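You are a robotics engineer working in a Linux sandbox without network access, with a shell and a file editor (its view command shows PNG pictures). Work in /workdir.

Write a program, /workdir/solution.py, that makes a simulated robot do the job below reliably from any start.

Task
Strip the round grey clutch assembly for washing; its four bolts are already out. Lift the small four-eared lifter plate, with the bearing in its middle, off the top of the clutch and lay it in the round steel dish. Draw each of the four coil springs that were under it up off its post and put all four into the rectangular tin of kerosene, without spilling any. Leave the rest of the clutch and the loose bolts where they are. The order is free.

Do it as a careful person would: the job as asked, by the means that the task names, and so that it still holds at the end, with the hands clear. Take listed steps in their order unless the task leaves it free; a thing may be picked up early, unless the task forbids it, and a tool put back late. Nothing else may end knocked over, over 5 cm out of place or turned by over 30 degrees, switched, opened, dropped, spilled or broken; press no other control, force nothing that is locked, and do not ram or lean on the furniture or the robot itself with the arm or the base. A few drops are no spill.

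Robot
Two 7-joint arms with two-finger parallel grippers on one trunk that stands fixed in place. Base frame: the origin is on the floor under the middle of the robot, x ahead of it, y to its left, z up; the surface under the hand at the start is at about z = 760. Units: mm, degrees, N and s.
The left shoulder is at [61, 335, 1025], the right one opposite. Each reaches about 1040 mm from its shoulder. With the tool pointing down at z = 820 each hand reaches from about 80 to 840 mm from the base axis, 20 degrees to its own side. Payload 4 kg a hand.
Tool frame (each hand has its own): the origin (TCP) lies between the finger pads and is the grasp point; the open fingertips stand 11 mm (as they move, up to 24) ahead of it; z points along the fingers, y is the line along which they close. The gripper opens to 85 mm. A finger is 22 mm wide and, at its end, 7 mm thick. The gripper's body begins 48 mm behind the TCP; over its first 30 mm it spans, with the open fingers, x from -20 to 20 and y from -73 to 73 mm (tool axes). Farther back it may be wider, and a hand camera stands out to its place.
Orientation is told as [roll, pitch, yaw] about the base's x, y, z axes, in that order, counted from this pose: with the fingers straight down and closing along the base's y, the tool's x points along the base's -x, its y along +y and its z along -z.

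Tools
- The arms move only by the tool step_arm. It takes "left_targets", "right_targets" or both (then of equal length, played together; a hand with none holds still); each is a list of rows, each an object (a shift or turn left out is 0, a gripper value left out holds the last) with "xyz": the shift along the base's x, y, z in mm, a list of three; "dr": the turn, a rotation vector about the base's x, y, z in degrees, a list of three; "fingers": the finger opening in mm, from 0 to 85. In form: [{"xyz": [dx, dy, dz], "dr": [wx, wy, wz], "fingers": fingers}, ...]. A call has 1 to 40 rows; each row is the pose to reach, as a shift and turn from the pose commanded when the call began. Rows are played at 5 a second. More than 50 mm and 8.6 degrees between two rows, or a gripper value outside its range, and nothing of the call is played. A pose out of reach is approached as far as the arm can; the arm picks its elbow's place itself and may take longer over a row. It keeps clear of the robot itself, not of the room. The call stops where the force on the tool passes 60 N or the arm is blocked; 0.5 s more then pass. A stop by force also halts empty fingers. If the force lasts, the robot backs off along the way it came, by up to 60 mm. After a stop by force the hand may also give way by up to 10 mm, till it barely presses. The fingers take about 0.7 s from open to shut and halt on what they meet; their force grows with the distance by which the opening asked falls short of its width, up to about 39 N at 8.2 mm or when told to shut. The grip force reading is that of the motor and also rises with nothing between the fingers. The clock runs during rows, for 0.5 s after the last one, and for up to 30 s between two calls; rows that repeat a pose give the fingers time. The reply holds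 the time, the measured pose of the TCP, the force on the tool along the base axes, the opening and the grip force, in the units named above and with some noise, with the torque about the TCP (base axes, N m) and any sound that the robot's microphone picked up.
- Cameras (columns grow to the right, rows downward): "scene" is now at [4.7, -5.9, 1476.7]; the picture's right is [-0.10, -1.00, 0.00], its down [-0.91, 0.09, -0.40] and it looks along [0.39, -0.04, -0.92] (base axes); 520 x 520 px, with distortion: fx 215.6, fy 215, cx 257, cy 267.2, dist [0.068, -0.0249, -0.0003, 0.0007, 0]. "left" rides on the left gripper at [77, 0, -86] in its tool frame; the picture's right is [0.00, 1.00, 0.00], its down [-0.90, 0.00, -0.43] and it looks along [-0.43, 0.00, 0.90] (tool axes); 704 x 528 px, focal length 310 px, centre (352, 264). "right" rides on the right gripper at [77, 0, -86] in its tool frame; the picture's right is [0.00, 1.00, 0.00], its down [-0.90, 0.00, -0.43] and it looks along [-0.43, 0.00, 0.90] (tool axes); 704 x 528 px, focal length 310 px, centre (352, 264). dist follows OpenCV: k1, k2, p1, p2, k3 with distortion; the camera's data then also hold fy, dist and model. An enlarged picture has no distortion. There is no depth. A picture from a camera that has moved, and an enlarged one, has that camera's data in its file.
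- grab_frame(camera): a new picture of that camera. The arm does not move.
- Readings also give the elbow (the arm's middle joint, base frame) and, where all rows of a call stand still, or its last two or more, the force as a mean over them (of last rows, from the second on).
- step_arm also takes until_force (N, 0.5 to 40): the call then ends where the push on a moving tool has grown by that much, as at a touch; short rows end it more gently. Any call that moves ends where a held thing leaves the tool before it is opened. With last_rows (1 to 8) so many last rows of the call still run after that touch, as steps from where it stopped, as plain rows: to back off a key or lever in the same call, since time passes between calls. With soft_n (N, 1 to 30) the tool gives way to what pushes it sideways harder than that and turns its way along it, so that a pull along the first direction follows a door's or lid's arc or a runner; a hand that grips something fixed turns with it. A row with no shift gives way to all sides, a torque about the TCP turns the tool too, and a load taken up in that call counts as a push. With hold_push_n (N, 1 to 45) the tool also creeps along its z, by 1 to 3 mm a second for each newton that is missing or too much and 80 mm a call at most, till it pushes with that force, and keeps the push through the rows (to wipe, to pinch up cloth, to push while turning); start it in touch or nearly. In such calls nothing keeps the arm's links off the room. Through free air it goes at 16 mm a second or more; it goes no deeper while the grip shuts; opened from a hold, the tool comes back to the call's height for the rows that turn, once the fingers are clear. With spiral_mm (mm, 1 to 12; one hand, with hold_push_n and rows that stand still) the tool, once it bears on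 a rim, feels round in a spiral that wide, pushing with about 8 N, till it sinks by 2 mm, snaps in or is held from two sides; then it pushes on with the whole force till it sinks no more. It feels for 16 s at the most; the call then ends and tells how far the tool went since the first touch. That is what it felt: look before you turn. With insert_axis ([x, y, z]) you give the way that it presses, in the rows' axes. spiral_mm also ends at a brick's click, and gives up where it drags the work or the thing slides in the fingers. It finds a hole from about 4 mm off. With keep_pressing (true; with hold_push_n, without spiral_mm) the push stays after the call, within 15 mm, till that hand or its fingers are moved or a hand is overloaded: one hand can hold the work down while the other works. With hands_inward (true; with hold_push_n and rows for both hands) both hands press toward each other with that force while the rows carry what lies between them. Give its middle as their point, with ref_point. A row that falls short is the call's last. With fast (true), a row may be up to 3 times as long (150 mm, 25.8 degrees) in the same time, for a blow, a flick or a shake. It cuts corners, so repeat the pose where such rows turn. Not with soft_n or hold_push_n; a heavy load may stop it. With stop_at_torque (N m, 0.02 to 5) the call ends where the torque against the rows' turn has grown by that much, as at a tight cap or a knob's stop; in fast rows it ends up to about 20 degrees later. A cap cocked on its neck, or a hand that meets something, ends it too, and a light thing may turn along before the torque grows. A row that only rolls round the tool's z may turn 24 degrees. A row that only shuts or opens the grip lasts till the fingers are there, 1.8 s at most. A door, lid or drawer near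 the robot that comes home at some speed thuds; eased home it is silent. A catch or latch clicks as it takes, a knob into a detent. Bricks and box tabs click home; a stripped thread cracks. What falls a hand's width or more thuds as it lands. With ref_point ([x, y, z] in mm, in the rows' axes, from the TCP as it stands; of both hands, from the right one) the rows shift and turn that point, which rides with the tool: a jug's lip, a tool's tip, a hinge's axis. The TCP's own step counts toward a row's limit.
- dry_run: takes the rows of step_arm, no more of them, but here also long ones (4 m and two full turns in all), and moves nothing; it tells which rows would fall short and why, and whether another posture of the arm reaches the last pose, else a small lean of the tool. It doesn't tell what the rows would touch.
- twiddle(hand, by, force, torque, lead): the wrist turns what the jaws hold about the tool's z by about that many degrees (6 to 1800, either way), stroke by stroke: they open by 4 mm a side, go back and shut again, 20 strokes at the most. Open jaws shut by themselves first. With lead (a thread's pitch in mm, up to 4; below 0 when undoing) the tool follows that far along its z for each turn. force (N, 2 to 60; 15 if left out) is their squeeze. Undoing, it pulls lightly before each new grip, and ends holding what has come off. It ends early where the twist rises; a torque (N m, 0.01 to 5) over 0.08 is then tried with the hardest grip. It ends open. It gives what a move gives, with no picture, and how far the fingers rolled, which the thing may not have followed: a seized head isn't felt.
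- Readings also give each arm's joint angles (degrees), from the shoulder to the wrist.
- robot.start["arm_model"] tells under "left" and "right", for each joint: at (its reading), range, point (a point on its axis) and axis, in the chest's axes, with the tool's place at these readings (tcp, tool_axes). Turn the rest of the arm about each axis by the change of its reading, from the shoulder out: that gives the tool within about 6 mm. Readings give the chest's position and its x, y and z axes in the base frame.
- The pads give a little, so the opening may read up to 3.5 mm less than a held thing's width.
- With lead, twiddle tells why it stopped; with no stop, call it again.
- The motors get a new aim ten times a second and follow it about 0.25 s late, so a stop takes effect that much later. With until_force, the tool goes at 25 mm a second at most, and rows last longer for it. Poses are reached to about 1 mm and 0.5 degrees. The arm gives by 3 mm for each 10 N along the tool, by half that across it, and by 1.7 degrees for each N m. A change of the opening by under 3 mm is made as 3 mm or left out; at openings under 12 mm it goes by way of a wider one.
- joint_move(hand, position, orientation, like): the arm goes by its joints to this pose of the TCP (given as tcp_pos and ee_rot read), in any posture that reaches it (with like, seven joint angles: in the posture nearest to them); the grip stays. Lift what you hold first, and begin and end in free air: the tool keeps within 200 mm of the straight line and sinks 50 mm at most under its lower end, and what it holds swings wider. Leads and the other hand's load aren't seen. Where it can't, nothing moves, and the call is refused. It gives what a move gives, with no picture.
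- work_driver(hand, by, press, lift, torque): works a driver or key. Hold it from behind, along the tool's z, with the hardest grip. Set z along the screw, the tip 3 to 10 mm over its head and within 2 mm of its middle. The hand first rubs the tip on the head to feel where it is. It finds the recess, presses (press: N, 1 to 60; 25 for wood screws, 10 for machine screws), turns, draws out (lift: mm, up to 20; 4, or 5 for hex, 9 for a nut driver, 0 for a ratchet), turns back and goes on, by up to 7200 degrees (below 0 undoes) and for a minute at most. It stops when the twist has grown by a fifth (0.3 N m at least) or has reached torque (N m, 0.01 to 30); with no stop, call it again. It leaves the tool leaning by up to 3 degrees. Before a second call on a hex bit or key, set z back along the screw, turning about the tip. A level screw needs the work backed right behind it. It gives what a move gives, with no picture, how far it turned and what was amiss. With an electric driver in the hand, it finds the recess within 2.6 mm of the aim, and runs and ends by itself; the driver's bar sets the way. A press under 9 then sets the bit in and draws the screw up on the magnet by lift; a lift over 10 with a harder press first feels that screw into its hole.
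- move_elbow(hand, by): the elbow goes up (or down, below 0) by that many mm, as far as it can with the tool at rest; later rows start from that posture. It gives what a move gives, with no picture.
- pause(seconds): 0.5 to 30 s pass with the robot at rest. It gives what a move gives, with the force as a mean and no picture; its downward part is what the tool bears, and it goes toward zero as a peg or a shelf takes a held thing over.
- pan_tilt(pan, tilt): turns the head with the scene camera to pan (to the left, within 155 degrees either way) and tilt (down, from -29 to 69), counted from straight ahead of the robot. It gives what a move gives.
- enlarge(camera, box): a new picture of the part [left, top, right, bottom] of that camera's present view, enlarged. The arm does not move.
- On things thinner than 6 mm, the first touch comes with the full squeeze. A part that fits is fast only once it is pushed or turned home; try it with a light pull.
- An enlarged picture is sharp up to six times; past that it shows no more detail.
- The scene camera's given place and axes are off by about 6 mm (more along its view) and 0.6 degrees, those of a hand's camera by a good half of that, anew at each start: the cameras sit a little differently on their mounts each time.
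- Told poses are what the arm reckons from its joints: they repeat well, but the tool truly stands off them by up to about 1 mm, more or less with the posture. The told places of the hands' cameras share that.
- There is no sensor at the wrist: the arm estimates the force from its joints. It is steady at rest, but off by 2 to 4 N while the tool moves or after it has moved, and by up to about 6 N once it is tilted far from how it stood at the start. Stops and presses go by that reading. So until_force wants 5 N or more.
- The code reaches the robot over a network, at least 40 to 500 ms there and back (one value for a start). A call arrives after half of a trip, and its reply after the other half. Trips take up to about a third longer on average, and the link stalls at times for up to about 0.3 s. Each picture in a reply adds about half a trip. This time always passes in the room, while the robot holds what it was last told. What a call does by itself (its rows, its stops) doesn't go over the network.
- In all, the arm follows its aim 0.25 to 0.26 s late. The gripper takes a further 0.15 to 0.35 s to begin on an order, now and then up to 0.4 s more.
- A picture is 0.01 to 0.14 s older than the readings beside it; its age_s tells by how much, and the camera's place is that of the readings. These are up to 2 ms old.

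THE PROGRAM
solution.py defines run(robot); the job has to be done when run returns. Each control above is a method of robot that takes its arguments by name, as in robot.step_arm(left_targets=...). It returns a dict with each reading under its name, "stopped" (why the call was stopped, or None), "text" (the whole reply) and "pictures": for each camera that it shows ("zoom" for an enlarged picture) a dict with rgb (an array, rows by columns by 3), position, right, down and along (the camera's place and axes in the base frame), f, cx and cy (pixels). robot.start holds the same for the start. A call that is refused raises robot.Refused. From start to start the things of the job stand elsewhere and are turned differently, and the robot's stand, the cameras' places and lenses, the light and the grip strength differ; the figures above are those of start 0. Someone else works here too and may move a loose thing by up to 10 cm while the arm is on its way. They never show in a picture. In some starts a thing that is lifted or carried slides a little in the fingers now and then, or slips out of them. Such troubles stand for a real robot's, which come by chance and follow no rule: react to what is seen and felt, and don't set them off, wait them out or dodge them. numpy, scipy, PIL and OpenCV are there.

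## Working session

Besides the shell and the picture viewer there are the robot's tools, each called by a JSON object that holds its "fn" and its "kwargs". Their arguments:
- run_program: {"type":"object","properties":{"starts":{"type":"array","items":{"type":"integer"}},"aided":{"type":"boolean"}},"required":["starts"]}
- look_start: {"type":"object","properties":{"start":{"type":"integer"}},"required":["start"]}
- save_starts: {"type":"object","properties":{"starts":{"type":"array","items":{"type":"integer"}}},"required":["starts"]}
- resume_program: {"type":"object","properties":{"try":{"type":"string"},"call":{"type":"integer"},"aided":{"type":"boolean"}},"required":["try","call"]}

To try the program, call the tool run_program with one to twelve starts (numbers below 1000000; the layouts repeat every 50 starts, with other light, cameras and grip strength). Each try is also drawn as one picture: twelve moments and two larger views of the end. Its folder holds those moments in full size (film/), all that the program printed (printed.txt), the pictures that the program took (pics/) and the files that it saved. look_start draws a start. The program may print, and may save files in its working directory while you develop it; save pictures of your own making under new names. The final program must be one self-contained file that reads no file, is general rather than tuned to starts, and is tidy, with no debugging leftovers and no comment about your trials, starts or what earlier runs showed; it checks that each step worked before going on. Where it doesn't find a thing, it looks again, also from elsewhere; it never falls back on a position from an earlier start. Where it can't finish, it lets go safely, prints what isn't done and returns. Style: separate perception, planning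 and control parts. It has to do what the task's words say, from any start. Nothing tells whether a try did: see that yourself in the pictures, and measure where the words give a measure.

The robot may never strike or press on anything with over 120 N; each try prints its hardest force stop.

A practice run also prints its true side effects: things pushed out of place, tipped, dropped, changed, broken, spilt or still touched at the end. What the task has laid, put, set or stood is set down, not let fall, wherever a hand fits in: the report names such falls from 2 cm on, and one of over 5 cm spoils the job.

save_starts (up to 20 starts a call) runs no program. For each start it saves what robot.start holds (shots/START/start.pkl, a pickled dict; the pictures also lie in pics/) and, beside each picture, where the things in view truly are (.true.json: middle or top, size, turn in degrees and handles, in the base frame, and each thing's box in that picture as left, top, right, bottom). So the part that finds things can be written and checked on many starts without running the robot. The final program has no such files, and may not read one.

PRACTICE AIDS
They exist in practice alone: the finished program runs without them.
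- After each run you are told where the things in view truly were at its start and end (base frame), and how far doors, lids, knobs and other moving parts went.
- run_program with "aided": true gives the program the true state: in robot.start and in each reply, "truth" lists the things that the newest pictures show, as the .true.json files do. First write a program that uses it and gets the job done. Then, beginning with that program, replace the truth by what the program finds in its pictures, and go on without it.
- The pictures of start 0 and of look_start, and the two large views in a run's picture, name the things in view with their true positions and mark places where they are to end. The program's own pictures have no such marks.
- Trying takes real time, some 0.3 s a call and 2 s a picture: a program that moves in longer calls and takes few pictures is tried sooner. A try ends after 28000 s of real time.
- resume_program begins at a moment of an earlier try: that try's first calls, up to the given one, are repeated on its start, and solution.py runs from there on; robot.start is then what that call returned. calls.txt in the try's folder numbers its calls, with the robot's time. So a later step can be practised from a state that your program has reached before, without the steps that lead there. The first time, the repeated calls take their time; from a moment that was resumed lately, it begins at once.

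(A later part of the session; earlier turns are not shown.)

```bash
cd /workdir; cat src/b_perception.py
```

```text
# ======================================================================================
# Perception
# ======================================================================================

# A shape is a set of level edge curves; a curve is rows of x, y and the angle of the normal.
# It looks the same after a turn by period, and counts as seen from the score "sure" on.
Shape = namedtuple("Shape", "name layers period radius sure")
Sighting = namedtuple("Sighting", "place yaw score")


def circle(radius, centre=(0.0, 0.0), step=1.0):
    a = np.linspace(0, 2 * np.pi, max(12, int(2 * np.pi * radius / step)), endpoint=False)
    return np.c_[centre[0] + radius * np.cos(a), centre[1] + radius * np.sin(a), a]


def rectangle(half, corner=8.0):
    sides = []
    for sign in (-1, 1):
        x = np.arange(corner - half[0], half[0] - corner)
        y = np.arange(corner - half[1], half[1] - corner)
        sides.append(np.c_[x, np.full_like(x, sign * half[1]), np.full_like(x, np.pi / 2)])
        sides.append(np.c_[np.full_like(y, sign * half[0]), y, np.zeros_like(y)])
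    return np.vstack(sides)


def post_offsets(yaw=0.0):
    return [POST_CIRCLE * heading(yaw + 90 * k) for k in range(4)]


def plate_outline():
    ears = np.array(post_offsets())[:, :2]
    disc = circle(PLATE_DISC)
    curves = [disc[np.linalg.norm(disc[:, None, :2] - ears, axis=2).min(1) > EAR_RADIUS + 1]]
    for ear in ears:
        rim = circle(EAR_RADIUS, ear)
        curves.append(rim[np.linalg.norm(rim[:, :2], axis=1) > PLATE_DISC + 1])
        curves.append(circle(EAR_BORE, ear))
    return np.vstack(curves)


CLUTCH = Shape("clutch", [(RING_TOP, np.vstack([circle(RING_OUTER), circle(RING_INNER)]))],
               0, RING_OUTER, 0.68)
DISH = Shape("dish", [(DISH_TOP, circle(DISH_RADIUS)),
                      (DISH_FLOOR, circle(DISH_FLOOR_RADIUS, step=1.5))], 0, DISH_RADIUS, 0.56)
TIN = Shape("tin", [(TIN_TOP, rectangle(TIN_HALF))], 180, float(np.hypot(*TIN_HALF)), 0.76)
PLATE = Shape("lifter plate", [(PLATE_THICKNESS, plate_outline()),
                               (PLATE_THICKNESS + 3, np.vstack([circle(r, step=3)
                                                                for r in (5, 14)]))],
              90, PLATE_SPAN / 2, 0.56)
POSTS = Shape("posts", [(POST_TOP, np.vstack([circle(r, p, 0.7) for p in post_offsets()
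                                              for r in (POST_BORE, POST_RADIUS)]))],
              90, POST_CIRCLE + POST_RADIUS, 0.55)
SEATED_SPRING = Shape("spring", [(SPRING_SEAT + SPRING_LENGTH - 1,
                                  np.vstack([circle(r, step=0.7)
                                             for r in (SPRING_BORE, SPRING_RADIUS)]))],
                      0, SPRING_RADIUS + 0.5, 0.55)


class View:
    """A picture with its camera.

    mount corrects the told camera by a shift and a turn in the camera's own axes.
    opening is that of the fingers in the picture; masks are balls (centre, radius) that
    count as hidden, such as what the fingers hold.
    """

    def __init__(self, picture, mount, opening, masks=()):
        self.picture, self.opening, self.masks = picture, opening, masks
        self.shade = np.log(picture["rgb"].astype(np.float32).mean(2) + 12.0)
        self.set_mount(mount)

    def set_mount(self, mount):
        p = self.picture
        told = np.array([p["right"], p["down"], p["along"]], float)
        self.origin = np.asarray(p["position"], float) + mount[:3] @ told
        self.axes = Rotation.from_rotvec(mount[3:], degrees=True).as_matrix() @ told

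    def rays(self, points):
        """The points' directions as (right, down) per unit of depth."""
        local = (np.asarray(points) - self.origin) @ self.axes.T
        return local[..., :2] / np.maximum(local[..., 2:], 1e-3)

    def pixels(self, points):
        """Columns and rows, counted from the middle of the first pixel."""
        p = self.picture
        return self.rays(points) * p["f"] + [p["cx"] - 0.5, p["cy"] - 0.5]

    def shows(self, points):
        """Which points lie in the picture and not behind the hand or a mask."""
        uv, (rows, columns) = self.pixels(points), self.shade.shape
        shown = np.all((uv > 2) & (uv < [columns - 3, rows - 3]), axis=-1)
        xy = self.rays(points)
        side, down = np.abs(xy[..., 0]), xy[..., 1]
        finger = self.opening / 230
        ahead = down < 0.07 + 0.06 * finger + 0.45 * np.maximum(0, side - finger - 0.14)
        between = (side < finger - 0.05) & (down < 0.55)
        shown &= ahead | between
        for centre, radius in self.masks:
            spread = radius / np.linalg.norm(centre - self.origin)
            shown &= np.linalg.norm(xy - self.rays(centre), axis=-1) > spread
        return shown

    def box_round(self, point, radius):
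        """The part of the picture that shows this much round a point."""
        size = np.array(self.shade.shape[::-1])
        half = size * min(0.5, radius / self.footprint(point) / size[1])
        middle = np.clip(self.pixels(point), half, size - half)
        return [int(edge) for edge in (*(middle - half), *(middle + half))]

    def footprint(self, point):
        """The size of a pixel at this point."""
        return float(np.linalg.norm(point - self.origin)) / self.picture["f"]

    def top_view(self, centre, cells, cell):
        """The level plane through centre as seen from above (x along the columns), and
        which of its cells are shown."""
        line = (np.arange(cells) - (cells - 1) / 2) * cell
        grid = np.stack(np.broadcast_arrays(line[None], line[:, None], 0.0), -1) + centre
        uv = self.pixels(grid).astype(np.float32)
        shade = self.shade
        thinning = cell / self.footprint(centre)
        if thinning > 1.3:
            shade = cv2.GaussianBlur(shade, (0, 0), 0.45 * thinning)
        flat = cv2.remap(shade, uv, None, cv2.INTER_CUBIC, borderMode=cv2.BORDER_REPLICATE)
        return flat, self.shows(grid)


def edge_field(shade, blur=0.9, faint=0.02):
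    """Edge directions as doubled-angle vectors: of length 1 on a clear edge, whichever
    side is the brighter, and of length 0 on a plain surface."""
    smooth = cv2.GaussianBlur(shade, (0, 0), blur)
    gx = cv2.Sobel(smooth, cv2.CV_32F, 1, 0, scale=0.125)
    gy = cv2.Sobel(smooth, cv2.CV_32F, 0, 1, scale=0.125)
    strength = gx * gx + gy * gy + faint ** 2
    return np.dstack([(gx * gx - gy * gy) / strength, 2 * gx * gy / strength])


def stencil(curve, yaw, half, cell):
    """The curve, turned by yaw, drawn as doubled-angle vectors and as point counts."""
    turn = math.radians(yaw)
    xy = (curve[:, 0] + 1j * curve[:, 1]) * np.exp(1j * turn) / cell + half * (1 + 1j)
    angle = 2 * (curve[:, 2] + turn)
    values = np.c_[np.cos(angle), np.sin(angle), np.ones(len(curve))]
    drawn = np.zeros((2 * half + 1, 2 * half + 1, 3), np.float32)
    column, row = np.floor(xy.real).astype(int), np.floor(xy.imag).astype(int)
    for dc, dr in ((0, 0), (0, 1), (1, 0), (1, 1)):
        share = (1 - np.abs(xy.real - column - dc)) * (1 - np.abs(xy.imag - row - dr))
        np.add.at(drawn, (row + dr, column + dc), values * share[:, None])
    return np.ascontiguousarray(drawn[..., :2]), np.ascontiguousarray(drawn[..., 2])


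def scan(view, shape, around, reach, cell, yaws, least=0.6):
    """The best match of a shape that stands at around's height within reach of it. The score
    is the share that the picture bears out of the edges in view, or of the least share of all."""
    half, steps = int(shape.radius / cell) + 2, int(math.ceil(reach / cell))
    cells = 2 * (half + steps) + 1
    detail = int(np.clip(round(cell / view.footprint(around)), 1, 3))
    planes = []
    for height, _ in shape.layers:
        flat, shown = view.top_view(around + height * UP, cells * detail, cell / detail)
        coarseness = max(1.0, view.footprint(around) * detail / cell)
        shown = shown.astype(np.float32)
        field = edge_field(flat, 0.8 * coarseness, 0.02 / coarseness) * shown[..., None]
        planes.append([cv2.resize(m, (cells, cells), interpolation=cv2.INTER_AREA)
                       for m in (field, shown)])
    points = sum(len(curve) for _, curve in shape.layers)
    best = Sighting(around, 0.0, -1.0)
    for yaw in yaws:
        agreed = visible = 0
        for (_, curve), (field, shown) in zip(shape.layers, planes):
            normals, counts = stencil(curve, yaw, half, cell)
            agreed = agreed + cv2.matchTemplate(field, normals, cv2.TM_CCORR)
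            visible = visible + cv2.matchTemplate(shown, counts, cv2.TM_CCORR)
        scores = agreed / np.maximum(visible, least * points)
        row, column = np.unravel_index(np.argmax(scores), scores.shape)
        if scores[row, column] > best.score:
            shift = np.array([column - steps, row - steps, 0]) * cell
            best = Sighting(around + shift, float(yaw), float(scores[row, column]))
    return best


def locate(view, shape, around, reach):
    """Scan for a shape, first coarsely and at every turn, then finely."""
    cell = shape.radius / 40
    step = math.degrees(1.5 * cell / shape.radius)
    yaws = np.arange(0, shape.period, step) if shape.period else [0.0]
    rough = scan(view, shape, around, reach, cell, yaws)
    yaws = rough.yaw + np.linspace(-step, step, 7) if shape.period else [0.0]
    fine = scan(view, shape, rough.place, 1.5 * cell, cell / 2.5, yaws)
    return fine._replace(score=max(fine.score, rough.score))


def ring_edges(view, centre, radius, sign, reach):
    """Where the picture shows this edge of the ring, sought within reach along the radii.
    sign is 1 if the bright side is the inner one. Gives directions, pixels and normals."""
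    a = np.linspace(0, 2 * np.pi, 90, endpoint=False)
    out = np.c_[np.cos(a), np.sin(a), np.zeros_like(a)]
    out = out[view.shows(centre + (radius + reach) * out) & view.shows(centre + radius * out)]
    offsets = np.arange(-reach, reach, view.footprint(centre) / 2)
    uv = view.pixels(centre + out[:, None] * (radius + offsets)[:, None])
    smooth = cv2.GaussianBlur(view.shade, (0, 0), 0.8)
    shades = map_coordinates(smooth, [uv[..., 1], uv[..., 0]], order=1)
    peak = np.argmax(-sign * np.gradient(shades, axis=1), axis=1)
    along = view.pixels(centre + radius * out + np.cross(UP, out)) \
        - view.pixels(centre + radius * out)
    normals = along[:, ::-1] * [1, -1] / np.linalg.norm(along, axis=1, keepdims=True)
    return out, uv[np.arange(len(out)), peak], normals


def fit_ring(views, place, mount, height_doubt, mount_doubt=1.0):
    """Fit the clutch's foot point and the camera's mount to the hub's ring in these views.
    Gives both and the median misfit in pixels."""
    start = np.r_[place, mount]
    doubt = np.r_[1e3, 1e3, height_doubt, np.array([3, 3, 4, 0.35, 0.35, 0.35]) * mount_doubt]

    def misfits(state, edges):
        for view in views:
            view.set_mount(state[3:])
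        centre = state[:3] + RING_TOP * UP
        return np.concatenate([((view.pixels(centre + radius * out) - uv) * normals).sum(1)
                               for view, radius, (out, uv, normals) in edges])

    def cost(state, edges, scale):
        error = misfits(state, edges)
        tempered = np.sign(error) * np.sqrt(np.log1p((error / scale) ** 2))
        return np.r_[0.25 * tempered, (state - start) / doubt]

    state = start
    for reach, scale in ((10, 4.0), (5, 1.5), (2, 0.5)):
        for view in views:
            view.set_mount(state[3:])
        edges = [(view, radius, ring_edges(view, state[:3] + RING_TOP * UP, radius, sign, reach))
                 for view in views for radius, sign in ((RING_OUTER, 1), (RING_INNER, -1))]
        state = least_squares(cost, state, args=(edges, scale)).x
    error = np.abs(misfits(state, edges))
    return state[:3], state[3:], float(np.median(error)) if len(error) > 60 else math.inf


def seen(view, shape, around, reach, heights=(0,)):
    """The shape's sighting within reach of a place, at one of these heights over it, or None."""
    sighting = max((locate(view, shape, around + height * UP, reach) for height in heights),
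                   key=lambda sighting: sighting.score)
    return sighting if sighting.score >= shape.sure else None


def still_there(view, shape, sighting):
    """A fresh sighting if the picture, which may show just a part, bears out the old one."""
    yaws = sighting.yaw + np.linspace(-2, 2, 5) if shape.period else [0.0]
    fresh = scan(view, shape, sighting.place, 6, shape.radius / 80, yaws, least=0.35)
    return fresh if fresh.score >= shape.sure - 0.1 else None


def carries_spring(view, foot):
    return scan(view, SEATED_SPRING, foot, 1.2, 0.4, [0.0]).score >= SEATED_SPRING.sure


def upside_down(view, plate):
    """From above, the plate's bearing shows its balls; from below, a dark and even seal."""
    def shades(radius):
        ring = circle(radius, plate.place, radius / 9)[:, :2]
        uv = view.pixels(np.c_[ring, np.full(len(ring), plate.place[2] + PLATE_THICKNESS + 2)])
        return map_coordinates(view.shade, [uv[:, 1], uv[:, 0]], order=1)

    race = np.array([shades(radius) for radius in (8, 9, 10)])
    unevenness = np.abs(race - np.roll(race, 3, axis=1)).mean()
    return unevenness < 0.3 * (shades(19).mean() - race.mean())


def inside_tin(point, tin, margin=0.0):
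    offsets = [abs((point - tin.place) @ heading(tin.yaw + angle)) for angle in (0, 90)]
    return bool(np.all(offsets < TIN_HALF + margin))


# ---- parts that have slipped, and may lie any way --------------------------------------

# A Part is a line drawing in space: points with their tangents. field tells where a picture
# shows such lines. Lines that lie "fade" farther from the camera count less, and those of one
# direction make up no more than the share "cap" of a score. From the score "likely" on, a
# match is worth a closer look.
Part = namedtuple("Part", "name points tangents field cell fade cap likely sure")
Pose = namedtuple("Pose", "centre turn score")
DIRECTIONS = np.arange(0, 180, 22.5)


def both_sides(plane, direction, cells):
    """The plane shifted by so many cells in a direction, and against it."""
    x, y, _ = cells * heading(direction)
    return [cv2.warpAffine(plane, np.float32([[1, 0, sign * x], [0, 1, sign * y]]), plane.shape,
                           borderMode=cv2.BORDER_REPLICATE) for sign in (1, -1)]


def rim_field(shade, _cell):
    """For each direction: how clearly an edge runs across it."""
    field = edge_field(shade, 0.7, 0.03)
    return np.array([field @ np.float32(heading(2 * direction)[:2]) for direction in DIRECTIONS])


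def wire_field(shade, cell):
    """For each direction: how clearly a wire runs across it, brighter than both its sides
    or, less tellingly, between two edges."""
    smooth = cv2.GaussianBlur(shade, (0, 0), 0.4 / cell)
    maps = []
    for direction, rims in zip(DIRECTIONS, rim_field(shade, cell)):
        bright = np.tanh((smooth - np.maximum(*both_sides(smooth, direction, 2.3 / cell))) / 0.08)
        maps.append(np.maximum(bright, 0.35 * sum(both_sides(rims, direction, 1.1 / cell))))
    return np.array(maps)


def loose_spring():
    along = np.linspace(-1, 1, 160)
    angle, wire = np.pi * SPRING_TURNS * along, (SPRING_RADIUS - SPRING_BORE) / 2
    points = np.c_[(SPRING_RADIUS - wire) * np.cos(angle), (SPRING_RADIUS - wire) * np.sin(angle),
                   (SPRING_LENGTH / 2 - wire) * along]
    return Part("spring", points, np.gradient(points, axis=0), wire_field,
                cell=0.6, fade=5.0, cap=1.0, likely=0.58, sure=0.66)


def flat_part(name, layers):
    x, y, normal, z = np.vstack([np.c_[curve, np.full(len(curve), z)] for z, curve in layers]).T
    return Part(name, np.c_[x, y, z], np.c_[-np.sin(normal), np.cos(normal), np.zeros_like(x)],
                rim_field, cell=0.9, fade=1e3, cap=0.22, likely=0.5, sure=0.42)


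BEARING_LAYER = (PLATE_THICKNESS - 0.3, np.vstack([circle(r, step=3.5) for r in BEARING_RADII]))
BEARING = flat_part("bearing", [BEARING_LAYER])
LOOSE_PLATE = flat_part("plate", [(PLATE_THICKNESS / 2, plate_outline()[::2]), BEARING_LAYER])
LOOSE_SPRING = loose_spring()


def draw(part, turn, ray):
    """The turned part as seen along a ray, thrown onto the level plane through its centre:
    the places, direction numbers and weights of the points that show."""
    points, tangents = turn.apply(part.points), turn.apply(part.tangents)
    flat, run = [(v - v[:, 2:] / ray[2] * ray) @ [1, 1j, 0] for v in (points, tangents)]
    depth = points @ ray
    shown = ~((np.abs(flat[:, None] - flat) < 1.8) & (depth[:, None] > depth + 2.5)).any(1)
    direction = np.round(np.angle(run[shown] * 1j) / np.pi * len(DIRECTIONS)).astype(int)
    direction %= len(DIRECTIONS)
    weight = (np.abs(run) * np.exp((depth.min() - depth) / part.fade))[shown]
    weight /= np.maximum(weight.sum(), np.bincount(direction, weight)[direction] / part.cap)
    return flat[shown], direction, np.float32(weight)


def match_pose(views, part, around, reach, turns, heights=(0.0,)):
    """The best pose of a part: with one of these turns, within reach of a point and at one
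    of these heights over it. Of several views, the worst is left out: it may be blocked."""
    half = int(1.5 * np.linalg.norm(part.points, axis=1).max() / part.cell)
    steps = math.ceil(reach / part.cell)
    windows, rays = [], []
    for view in views:
        planes = [view.top_view(around + height * UP, 2 * (half + steps) + 1, part.cell)
                  for height in heights]
        fields = np.array([part.field(flat, part.cell) * shown for flat, shown in planes])
        windows.append(sliding_window_view(fields, (2 * steps + 1,) * 2, (2, 3)))
        rays.append((around - view.origin) / np.linalg.norm(around - view.origin))
    best = Pose(around, turns[0], -1.0)
    for turn in turns:
        scores = []
        for window, ray in zip(windows, rays):
            flat, direction, weight = draw(part, turn, ray)
            row, column = [np.clip(np.round(c / part.cell).astype(int) + half, 0, 2 * half)
                           for c in (flat.imag, flat.real)]
            scores.append(np.einsum("n,hnij->hij", weight, window[:, direction, row, column]))
        score = scores[0] if len(views) == 1 else np.sort(scores, axis=0)[1:].mean(0)
        level, row, column = np.unravel_index(np.argmax(score), score.shape)
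        if score.max() > best.score:
            shift = [(column - steps) * part.cell, (row - steps) * part.cell, heights[level]]
            best = Pose(around + shift, turn, float(score.max()))
    return best


def is_upright(pose):
    return pose.turn.apply(UP)[2] > 0.999


def refine_pose(views, part, pose):
    """Improve a pose by ever smaller turns and shifts. What stands upright stays so."""
    upright = is_upright(pose)
    for step in (8, 4, 2):
        tilts = (0,) if upright else (-step, 0, step)
        nudges = list(itertools.product(tilts, tilts, (-step, 0, step)))
        if part is LOOSE_SPRING:
            nudges += [(0, 0, spin) for spin in range(45, 360, 45)]
        turns = [pose.turn * Rotation.from_rotvec(nudge, degrees=True) for nudge in nudges]
        pose = match_pose(views, part, pose.centre, 3, turns, np.arange(-2, 3, 1.0))
    return pose


def turn_grid(tilts, azimuths, spins=(0,)):
    return [Rotation.from_euler("ZYZ", angles, degrees=True)
            for angles in itertools.product(azimuths, tilts, spins)]


# A rest is a way in which a fallen part may lie: its middle is within reach of a point and
# at one of some heights over it, and it has one of the turns.
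Rest = namedtuple("Rest", "around reach turns heights")
STANDING, LYING = turn_grid([0], [0], range(0, 360, 90)), turn_grid([90], range(0, 180, 10))


def rests_on_bench(part, clutch, container):
    """Flat on the bench, anywhere near the way from the clutch to the part's container."""
    kinds = [(3.0, turn_grid([0], [0], np.arange(0, 90, 4)))] if part is LOOSE_PLATE \
        else [(SPRING_LENGTH / 2, STANDING), (SPRING_RADIUS, LYING)]
    way = np.linspace(clutch, container, 20) - (30, 0, 0)
    tiles = [clutch + (x, y, 0) for x in range(-320, 161, 80) for y in range(-640, 641, 80)]
    return [Rest(tile + height * UP, 42, turns, [0.0]) for height, turns in kinds for tile in tiles
            if np.linalg.norm(way - tile, axis=1).min() < 205]


def spring_rests_on_clutch(clutch):
    """Standing on one of the clutch's levels, or lying or leaning anywhere on it."""
    levels = np.array([SPRING_SEAT, HUB_TOP, RING_TOP, POST_TOP])
    ways = ((STANDING, levels + SPRING_LENGTH / 2), (LYING, np.arange(28, 49, 4.0)),
            (turn_grid(range(33, 90, 15), range(0, 360, 15)), np.arange(28, 39, 3.5)))
    return [Rest(clutch + 37 * heading(45 + 90 * k) + RING_TOP * UP, 27, turns, heights - RING_TOP)
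            for turns, heights in ways for k in range(4)]


def likely_poses(views, part, rests):
    """The best pose for each rest that the views show, with its rest, the likeliest first."""
    corners = np.array([(0, 0, 0), (1, 1, 0), (1, -1, 0), (-1, 1, 0), (-1, -1, 0)]) * 0.7
    found = [(match_pose(views, part, *rest), rest) for rest in rests
             if any(view.shows(rest.around + rest.reach * corners).any() for view in views)]
    return sorted((pair for pair in found if pair[0].score >= part.likely),
                  key=lambda pair: -pair[0].score)


def fallen_springs(views, rests):
    """The poses of the separate springs that close views bear out, the likeliest first."""
    refined = [refine_pose(views, LOOSE_SPRING, guess)
               for guess, _ in likely_poses(views, LOOSE_SPRING, rests)[:8]]
    poses = []
    for pose in sorted(refined, key=lambda pose: -pose.score - 0.06 * is_upright(pose)):
        if pose.score >= LOOSE_SPRING.sure and all(
                np.linalg.norm(pose.centre - other.centre) > 15 for other in poses):
            poses.append(pose)
    return poses


def fallen_plate(views, site):
    """The best match of the plate near a site on the bench, however it lies or leans. Its
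    bearing is sought first, as that looks the same at every spin."""
    tilted = [turn for tilt, step in ((0, 360), (20, 60), (38, 36), (55, 24))
              for turn in turn_grid([tilt], range(0, 360, step))]
    spins = np.arange(0, 90, 7.5)
    nearby = turn_grid([0], [0], spins) + turn_grid([12], range(0, 360, 90), spins)
    guesses = []
    for shift in itertools.product((-30, 0, 30), (-30, 0, 30), [26]):
        hub = match_pose(views, BEARING, site + shift, 16, tilted, np.arange(-24, 26, 4.0))
        guesses.append(match_pose(views, LOOSE_PLATE, hub.centre, 3,
                                  [hub.turn * turn for turn in nearby], [-4, -2, 0, 2]))
    guesses.sort(key=lambda guess: -guess.score)
    return max((refine_pose(views, LOOSE_PLATE, guess) for guess in guesses[:3]),
               key=lambda pose: pose.score)
```

```bash
cd /workdir; cat src/c_planning.py src/d_control.py
```

```text
# ======================================================================================
# Planning
# ======================================================================================

SIDE_SIGN = {"left": 1, "right": -1}
WRIST_BEHIND, WRIST_REACH = 309.5, 724.0
CAMERA_BEHIND, CAMERA_ABOVE = 77.0, 86.0
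FINGER_WIDTH, FINGER_THICKNESS, WIDEST_OPENING = 22.0, 7.0, 85.0
LOW_LOOK, HIGH_LOOK, REST_HEIGHT = 115.0, 260.0, 340.0      # of the TCP, above the bench
HANDOVER_OVERLAP = 11.5      # of the two hands' fingertips, with the plate between
EASY_POSTURE = [0, 25, 0, 70, 0, 85, 145]
BENCH_BOXES = ([20, 20, 372, 284], [332, 20, 684, 284])      # of a picture, clear of the hand

# The hand's outline in steps: height over the fingertips, half its width, how far it stands
# out beyond the finger's face, and how far at least beyond the tool's axis.
HAND_OUTLINE = ((0, 11, 7, 0), (18, 12, 14, 0), (34, 20, 24, 0), (44, 20, 32, 0), (60, 20, 32, 58))

# A Hold is a way to pinch a part that is so wide there: with the fingertips at "tips", or
# better up to "spare" deeper. The awkwardness ranks the holds on one part.
Hold = namedtuple("Hold", "tips yaw width spare awkwardness")

# A Grasp puts the fingertips round "tips", and they shut from opening to width, give or take
# the leeway. Before that they feel for a floor that lies "gap" below, unless gap is None.
# What they then hold reaches "hang" below the tips and "radius" about its middle.
Grasp = namedtuple("Grasp", "tips yaw opening width gap hang radius leeway", defaults=[4.5])


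def shoulder(side):
    return np.array([60.0, 330.0 * SIDE_SIGN[side], 1025.0])


def survey_point(side, bench):
    return np.array([540.0, 290.0 * SIDE_SIGN[side], bench + REST_HEIGHT])


def rest_point(side, bench):
    return np.array([440.0, 470.0 * SIDE_SIGN[side], bench + REST_HEIGHT])


def nearer_side(place):
    return "left" if place[1] > 0 else "right"


def fingertip_lead(opening):
    """How far the fingertips stand ahead of the TCP: they swing on links."""
    link = 57.15
    return 24.3 - link + math.sqrt(link ** 2 - (opening / 2 - 5) ** 2)


def tool_turn(side, point, yaw):
    """The hand's turn from pointing straight down: by yaw, and leaning outward only as
    far as the reach needs at this point and a little above it."""
    outward = np.asarray(point) + 45 * UP - shoulder(side)
    hinge = np.cross(heading(bearing(outward)), UP)
    for lean in np.arange(0, 45, 0.5):
        turn = Rotation.from_rotvec(lean * hinge, degrees=True) \
            * Rotation.from_euler("z", yaw, degrees=True)
        if np.linalg.norm(outward + turn.apply(WRIST_BEHIND * UP)) < WRIST_REACH:
            break
    return turn


def tcp_for(side, point, yaw, ahead):
    """The TCP's place that brings a point so far ahead of it to the given point."""
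    return point + tool_turn(side, point + ahead * UP, yaw).apply(ahead * UP)


def tip_sag(turn, opening):
    """How far a leaning hand's lowest fingertip corner lies under the middle of the tips."""
    across, closing = np.abs(turn.apply(np.eye(3)[:2])[:, 2])
    return across * FINGER_WIDTH / 2 + closing * (opening / 2 + FINGER_THICKNESS)


def route(side, start, start_turn, start_yaw, point, yaw, step):
    """Points, turns and yaws along a straight line, in steps that the arm can play."""
    astray = (start_turn * tool_turn(side, start, start_yaw).inv()).as_rotvec()
    fewest = math.ceil(max(1, np.linalg.norm(point - start) / step, abs(yaw - start_yaw) / 7))
    for rows in itertools.count(fewest):
        shares = np.arange(1, rows + 1) / rows
        points = [start + share * (point - start) for share in shares]
        yaws = start_yaw + shares * (yaw - start_yaw)
        turns = [Rotation.from_rotvec((1 - share) * astray) * tool_turn(side, p, y)
                 for share, p, y in zip(shares, points, yaws)]
        if all((after * before.inv()).magnitude() < math.radians(7.8)
               for before, after in zip([start_turn] + turns, turns)):
            return points, turns, yaws


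def handover_pose(side, bench, back):
    """The TCP's place and turn for a hand that points level at the other one, its fingers
    crosswise to that one's, from so far before their meeting point."""
    sign = SIDE_SIGN[side]
    return (np.array([520.0, sign * back, bench + HIGH_LOOK]),
            Rotation.from_euler("xy", [-90 * sign, 45 + 90 * (side == "left")], degrees=True))


# ---- where to look from ----------------------------------------------------------------

def vantage(place, yaw, height):
    """The TCP's place, so high above a thing's foot, that shows it clear of the fingers."""
    return place + height * UP + (CAMERA_BEHIND - 0.2 * (height + CAMERA_ABOVE)) * heading(yaw)


def search_vantages(side, place, yaw):
    """Places, yaws and heights to look for a thing from, the handiest first."""
    sign = SIDE_SIGN[side]
    return [(place, sign * max(sign * yaw, 45), HIGH_LOOK), (place, 100 * sign, REST_HEIGHT),
            (place + (-60, 150, 0), 30 * sign, REST_HEIGHT),
            (place + (-60, -150, 0), 30 * sign, REST_HEIGHT)]


def stray_vantages(side, slips, clutch, container):
    """Places and yaws to look over the bench from: where parts slipped, then along their way."""
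    places = [at_height(slip, clutch[2]) for slip in slips[::-1]] \
        + list(np.linspace(clutch, container, 3))
    return [(place, yaw * SIDE_SIGN[side]) for place in places for yaw in (140, 50)]


def plate_sites(slip, clutch, dish):
    """Places to look at closely for a plate that lies or leans on the clutch or the dish,
    the nearest to where it slipped first."""
    steps = range(-8, 9)
    grid = [at_height(slip, clutch[2]) + (85 * i, 85 * j, 0) for i in steps for j in steps]
    return sorted((site for site in grid if level_distance(site, clutch) < RING_OUTER + 65
                   or level_distance(site, dish) < DISH_RADIUS + 65),
                  key=lambda site: level_distance(site, slip))


def close_vantages(side, place):
    """Places and yaws of the TCP that show a spot on the bench from four sides."""
    sign = SIDE_SIGN[side]
    return [(place + (CAMERA_BEHIND - 32) * heading(yaw) + across * heading(yaw + 90)
             + LOW_LOOK * UP, yaw) for yaw in (50 * sign, 140 * sign) for across in (-58, 58)]


# ---- what is in the fingers' way, as points on top of it -------------------------------

def outlines(place, top, *radii):
    rings = np.vstack([circle(radius, place, 2.0) for radius in radii])
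    return np.c_[rings[:, :2], np.full(len(rings), place[2] + top)]


def clutch_obstacles(clutch, bare_feet, seated_feet):
    return np.vstack([outlines(clutch, RING_TOP, *np.linspace(RING_INNER, RING_OUTER, 3)),
                      outlines(clutch, HUB_TOP, 10, 20, 30)]
                     + [outlines(foot, POST_TOP, POST_RADIUS) for foot in bare_feet]
                     + [outlines(foot, POST_TOP, SPRING_RADIUS) for foot in seated_feet])


def container_obstacles(tin, dish):
    walls = Rotation.from_euler("z", tin.yaw, degrees=True).apply(
        rectangle(TIN_HALF, corner=0) * (1, 1, 0))
    slope = np.linspace((DISH_FLOOR + 3, DISH_FLOOR_RADIUS + 1), (DISH_TOP, DISH_RADIUS), 4)
    return np.vstack([walls + tin.place + TIN_TOP * UP]
                     + [outlines(dish.place, top, radius) for top, radius in slope])


def lowest_tips(obstacles, hold, opening, margin):
    """How low the fingertips may go at a hold, and shut, with this margin to the sides."""
    offsets = obstacles - hold.tips
    across, along = np.abs(offsets @ heading(hold.yaw)), np.abs(offsets @ heading(hold.yaw + 90))
    lowest = -math.inf
    for height, half_width, beyond, least in HAND_OUTLINE:
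        under = (across < half_width + margin) & (along > hold.width / 2 - 1) \
            & (along < max(opening / 2 + beyond, least) + margin)
        lowest = max(lowest, obstacles[under, 2].max(initial=-math.inf) - height)
    return lowest


# ---- grasps ----------------------------------------------------------------------------

def plate_yaw(side):
    return 50.0 * SIDE_SIGN[side]


def spring_yaw(side, place):
    """The fingers close across the line of reach, so that a lean can't cock the spring."""
    return nearest_equivalent(bearing(place - shoulder(side)), 180, 150 * SIDE_SIGN[side])


def handy_yaw(side, yaw):
    """Of the two yaws that close the fingers along one line, the one in the wrist's range."""
    return nearest_equivalent(yaw, 180, 110 * SIDE_SIGN[side])


def failures_like(grasp, failed):
    return sum(level_distance(grasp.tips, other.tips) < 4 and abs(grasp.yaw - other.yaw) < 20
               for other in failed)


def cheapest(options):
    return min(options, key=lambda option: option[0])[1] if options else None


def seated_plate_grasp(side, plate, clutch, failed):
    """Across the tips of two opposite ears, and as deep as the hub's ring lets the fingers go."""
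    gap = 1.2
    first = nearest_equivalent(plate.yaw, 90, plate_yaw(side))
    grasps = [Grasp(at_height(plate.place, clutch[2] + RING_TOP + gap), yaw, WIDEST_OPENING,
                    PLATE_SPAN, gap, 0.0, PLATE_SPAN / 2)
              for yaw in (first, first + 90 * SIDE_SIGN[side])]
    return min(grasps, key=lambda grasp: failures_like(grasp, failed))


def dished_plate_grasp(side, plate, dish):
    """Across the tips of two opposite ears, with the fingertips just over the dish's floor."""
    gap = 0.7
    return Grasp(at_height(plate.place, dish[2] + DISH_FLOOR + gap),
                 nearest_equivalent(plate.yaw, 90, plate_yaw(side)), WIDEST_OPENING, PLATE_SPAN,
                 gap, 0.0, PLATE_SPAN / 2)


def seated_spring_grasp(side, feet, strays, failed):
    """By the coils that stand above the hub's ring: of the first spring if nothing speaks
    against it, else turned, shifted or of another one. None if strays block them all."""
    gap, options = 0.8, []
    for foot, twist, shift, opening in itertools.product(feet, range(-90, 90, 15), (0, -4, 4),
                                                         (30.0, 24.0)):
        yaw = spring_yaw(side, foot)
        yaw = handy_yaw(side, yaw + twist) if twist else yaw
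        grasp = Grasp(foot + shift * heading(yaw) + (RING_TOP + gap) * UP, yaw, opening,
                      2 * SPRING_RADIUS, gap, RING_TOP + gap - SPRING_SEAT, SPRING_LENGTH / 2)
        margins = [margin for margin in (0.0, 1.5, 3.0)
                   if lowest_tips(strays, grasp, opening, margin) < foot[2] + RING_TOP]
        if margins:
            options.append((abs(twist) / 90 + abs(shift) / 4 + (opening < 30) - max(margins)
                            + 3 * failures_like(grasp, failed), grasp))
    return cheapest(options)


def spring_holds(pose):
    """Across the upper coils from any side if it stands. Else across its axis, or so nearly
    that the fingers can turn it straight; or end to end."""
    axis = pose.turn.apply(UP)
    axis = axis if axis[2] > 0 else -axis
    upper = pose.centre + 9.5 * axis[2] * axis
    if axis[2] > 0.93:
        return [Hold(upper + shift * heading(yaw) - 1.5 * UP, yaw, 2 * SPRING_RADIUS, 8.0,
                     abs(shift) / 5) for yaw in range(0, 180, 15) for shift in range(-6, 7, 3)]
    holds, shifts = [], range(-16, 17, 2)
    for twist, shift in itertools.product(range(-36, 37, 12), shifts):
        yaw = bearing(axis) + twist
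        width = np.abs(heading(twist)) @ (2 * SPRING_RADIUS, SPRING_LENGTH * (1 - axis[2]), 0)
        holds.append(Hold(upper + shift * heading(yaw) + (2 - 5 * axis[2]) * UP, yaw, width, 8.5,
                          (shift / 9) ** 2 + (twist / 22) ** 2))
    if axis[2] < 0.3:
        for twist, shift in itertools.product((-12, 0, 12), shifts):
            yaw = bearing(axis) + 90 + twist
            holds.append(Hold(pose.centre + shift * heading(yaw) + (4.5 - 10 * axis[2]) * UP, yaw,
                              SPRING_LENGTH + 17 * axis[2] + abs(twist) / 4, 11.0,
                              1 + (shift / 7) ** 2 + abs(twist) / 12))
    return holds


def plate_holds(pose):
    """Across opposite ears or notches if it lies flat; else along the line it is tilted about."""
    normal = pose.turn.apply(UP)
    outline = pose.turn.apply(LOOSE_PLATE.points * (1, 1, 0))
    ear = bearing(pose.turn.apply(heading(0)))
    yaws = ear + np.arange(0, 180, 45) if normal[2] > 0.96 else [bearing(normal)]
    holds = []
    for yaw, shift in itertools.product(yaws, range(-6, 7, 3)):
        pinched = outline[np.abs(outline @ heading(yaw) - shift) < FINGER_WIDTH / 2 + 2]
        width = np.ptp(pinched @ heading(yaw + 90))
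        holds.append(Hold(pose.centre + shift * heading(yaw), yaw, width, 9.0,
                          (PLATE_SPAN - width) / 15 + abs(shift) / 5))
    return holds


def body_points(part, poses):
    """Points along the top of the wire or rim of these parts."""
    return np.vstack([np.empty((0, 3))] + [pose.centre + pose.turn.apply(part.points) + UP
                                           for pose in poses])


def stray_grasp(side, part, poses, fixed, floor, failed):
    """The best grasp on one of the fallen parts that keeps the hand off the others, off the
    fixed obstacles and above the floor's height, or None."""
    radius = np.linalg.norm(part.points, axis=1).max()
    options = []
    for pose in poses:
        obstacles = np.vstack([fixed, body_points(part, [p for p in poses if p is not pose])])
        bottom = max(floor, body_points(part, [pose])[:, 2].min() - 2.5)
        holds = plate_holds(pose) if part is LOOSE_PLATE else spring_holds(pose)
        for hold, margin in itertools.product(holds, (5.0, 3.0, 1.5, 0.0)):
            opening = min(hold.width + 5 + 2 * margin, WIDEST_OPENING)
            lowest = lowest_tips(obstacles, hold, opening, margin) + 0.7
            if lowest > hold.tips[2]:
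                continue
            height = max(hold.tips[2] - hold.spare, lowest, floor + 0.7)
            grasp = Grasp(at_height(hold.tips, height), handy_yaw(side, hold.yaw), opening,
                          hold.width, 0.7 if height < floor + 1 else None,
                          max(0.0, height - bottom), radius, max(radius, hold.width / 2))
            options.append((hold.awkwardness + 3 * (height - hold.tips[2]) / hold.spare
                            + 6 / (margin + 1) + 3 * failures_like(grasp, failed), grasp))
    return cheapest(options)


def tallest_on_way(start, goal, tin):
    """The height of the tallest thing that a load passes over from start to goal."""
    near_tin = any(inside_tin(point, tin, 55) for point in np.linspace(start, goal, 30))
    return TIN_TOP if near_tin else DISH_TOP


def tin_spot(tin, number):
    """Places on the tin's floor, far enough from each other and the walls for the fingers."""
    along, across = ((23, 20), (23, -20), (-23, 20), (-23, -20), (58, 0), (-58, 0))[number % 6]
    return tin.place + along * heading(tin.yaw) + across * heading(tin.yaw + 90) + TIN_FLOOR * UP


# ======================================================================================
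# Control
# ======================================================================================

class Mishap(Exception):
    """A step didn't work; looking again and another try may mend it."""


class Slipped(Mishap):
    """The held part has fallen out of the fingers, on the way to this place."""

    def __init__(self, place):
        super().__init__("the part slipped out of the fingers")
        self.place = place


class Arm:
    """One arm with its hand and camera. Every move is checked."""

    TOUCH_FORCE = 6.0
    ROWS_PER_CALL = 20

    def __init__(self, robot, side):
        self.robot, self.side = robot, side
        self.mount, self.calibrated = np.zeros(6), False
        self.load = None
        self._note(robot.start)
        self.yaw = float(robot.start[side + "_ee_rot"][2])

    def _note(self, reply, aim=None):
        """Take the readings, and reckon the commanded pose from them and the last aim."""
        self.tcp = np.array(reply[self.side + "_tcp_pos"], float)
        self.turn = Rotation.from_euler("xyz", reply[self.side + "_ee_rot"], degrees=True)
        self.opening = reply[self.side + "_opening"]
        reached = aim is not None and np.linalg.norm(aim - self.tcp) < 2.5
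        self.commanded = (aim + self.tcp) / 2 if reached else self.tcp

    def _check_load(self, reply):
        """If the load has left its place, shut the fingers again: they may still catch it."""
        if self.load is None or (self.opening > self.load.width - 6
                                 and "left the tool" not in (reply["stopped"] or "")):
            return
        self.set_fingers(0)
        if self.opening < 3:
            self.load = None
            raise Slipped(self.tcp)
        self.load = self.load._replace(width=self.opening)
        raise Mishap("the part slid in the fingers")

    def _play(self, points, turns, fingers=None, **options):
        """Play one call through these poses; tells whether it ran to its end."""
        rows = [{"xyz": (point - self.commanded).tolist(),
                 "dr": (turn * self.turn.inv()).as_rotvec(degrees=True).tolist()}
                for point, turn in zip(points, turns)]
        if fingers is not None:
            rows = [dict(row, fingers=fingers) for row in rows]
        reply = self.robot.step_arm(**{self.side + "_targets": rows}, **options)
        self._note(reply, None if reply["stopped"] else points[-1])
        self._check_load(reply)
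        return not reply["stopped"]

    def swing(self, point, turn):
        """Go by the joints to a pose, in a posture that leaves room for later moves."""
        try:
            reply = self.robot.joint_move(
                hand=self.side, position=point.tolist(), like=EASY_POSTURE,
                orientation=turn.as_euler("xyz", degrees=True).tolist())
        except self.robot.Refused as refusal:
            raise Mishap(f"the {self.side} arm finds no way there") from refusal
        self._note(reply)
        self.yaw = nearest_equivalent(self.turn.as_euler("xyz", degrees=True)[2], 360, 0)
        self._check_load(reply)
        if np.linalg.norm(point - self.tcp) > 8:
            raise Mishap(f"the {self.side} hand didn't get where it was sent")

    def unfold(self, point):
        """From any posture, bring the hand to this point with its fingers down."""
        try:
            self.swing(point, Rotation.identity())
        except Slipped:
            raise
        except Mishap:
            self.glide(point, 0.0)

    def glide(self, point, yaw, fingers=None):
        """Move in a straight line through free air."""
        points, turns, yaws = route(self.side, self.commanded, self.turn, self.yaw, point, yaw,
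                                    step=25 if self.load else 40)
        for first in range(0, len(points), self.ROWS_PER_CALL):
            part = slice(first, first + self.ROWS_PER_CALL)
            try:
                free = self._play(points[part], turns[part], fingers)
            finally:
                self.yaw = nearest_equivalent(self.turn.as_euler("xyz", degrees=True)[2],
                                              360, yaws[part][-1])
            if not free or np.linalg.norm(points[part][-1] - self.tcp) > 8:
                raise Mishap(f"the {self.side} hand didn't get where it was sent")

    def slide(self, point, step, **options):
        """Move in a straight line without turning."""
        rows = max(1, math.ceil(np.linalg.norm(point - self.commanded) / step))
        points = np.linspace(self.commanded, point, rows + 1)[1:]
        if not self._play(points, [self.turn] * rows, **options):
            raise Mishap(f"the {self.side} hand was held back")

    def rise(self, height, step):
        if height > self.commanded[2]:
            self.slide(at_height(self.commanded, height), step)

    def _feel_down(self, point, beyond):
        slow = min(point[2] + 9, self.tcp[2])
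        heights = np.r_[np.arange(slow, self.tcp[2] - 1, 5.0)[::-1],
                        np.linspace(slow, point[2] - beyond, math.ceil((9 + beyond) / 1.5) + 1)[1:]]
        turn = tool_turn(self.side, point, self.yaw)
        for first in range(0, len(heights), 40):
            points = [at_height(point, z) for z in heights[first:first + 40]]
            if not self._play(points, [turn] * len(points), until_force=self.TOUCH_FORCE):
                return self.tcp[2] - point[2]
        return None

    def lower(self, point, beyond):
        """Move straight down to a point and so far beyond it, slowly at the end, till the
        hand touches. Gives how far above the point it touched, or None. As the force
        reading wavers, an early touch counts only if it is felt twice."""
        before, touch = math.inf, self._feel_down(point, beyond)
        while touch is not None and 4.5 < touch < before - 2.5:
            before, touch = touch, self._feel_down(point, beyond)
        return touch

    def set_fingers(self, opening):
        reply = self.robot.step_arm(**{self.side + "_targets": [{"fingers": opening}] * 2})
        self._note(reply, self.commanded)

    def grip(self, grasp):
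        """Shut the fingers, and see by their opening that they hold the part."""
        self.set_fingers(0)
        if self.opening < 2 * POST_RADIUS + 2 or abs(self.opening - grasp.width) > grasp.leeway:
            self.release(grasp.opening)
            raise Mishap("the fingers didn't shut on the part")
        self.load = grasp._replace(width=self.opening)

    def release(self, opening):
        self.load = None
        self.set_fingers(opening)
        if self.opening < opening - 4:
            raise Mishap("the fingers didn't open")

    def look(self, box=None, masks=()):
        """A picture from the hand's camera, or an enlarged one of this part of it."""
        if box is None:
            picture = self.robot.grab_frame(camera=self.side)["pictures"][self.side]
        else:
            picture = self.robot.enlarge(camera=self.side, box=box)["pictures"]["zoom"]
        if self.load is not None:
            below = fingertip_lead(self.opening) + self.load.hang / 3
            masks = [(self.tcp - self.turn.apply(below * UP), 1.25 * self.load.radius)]
        return View(picture, self.mount, self.opening, masks)
```

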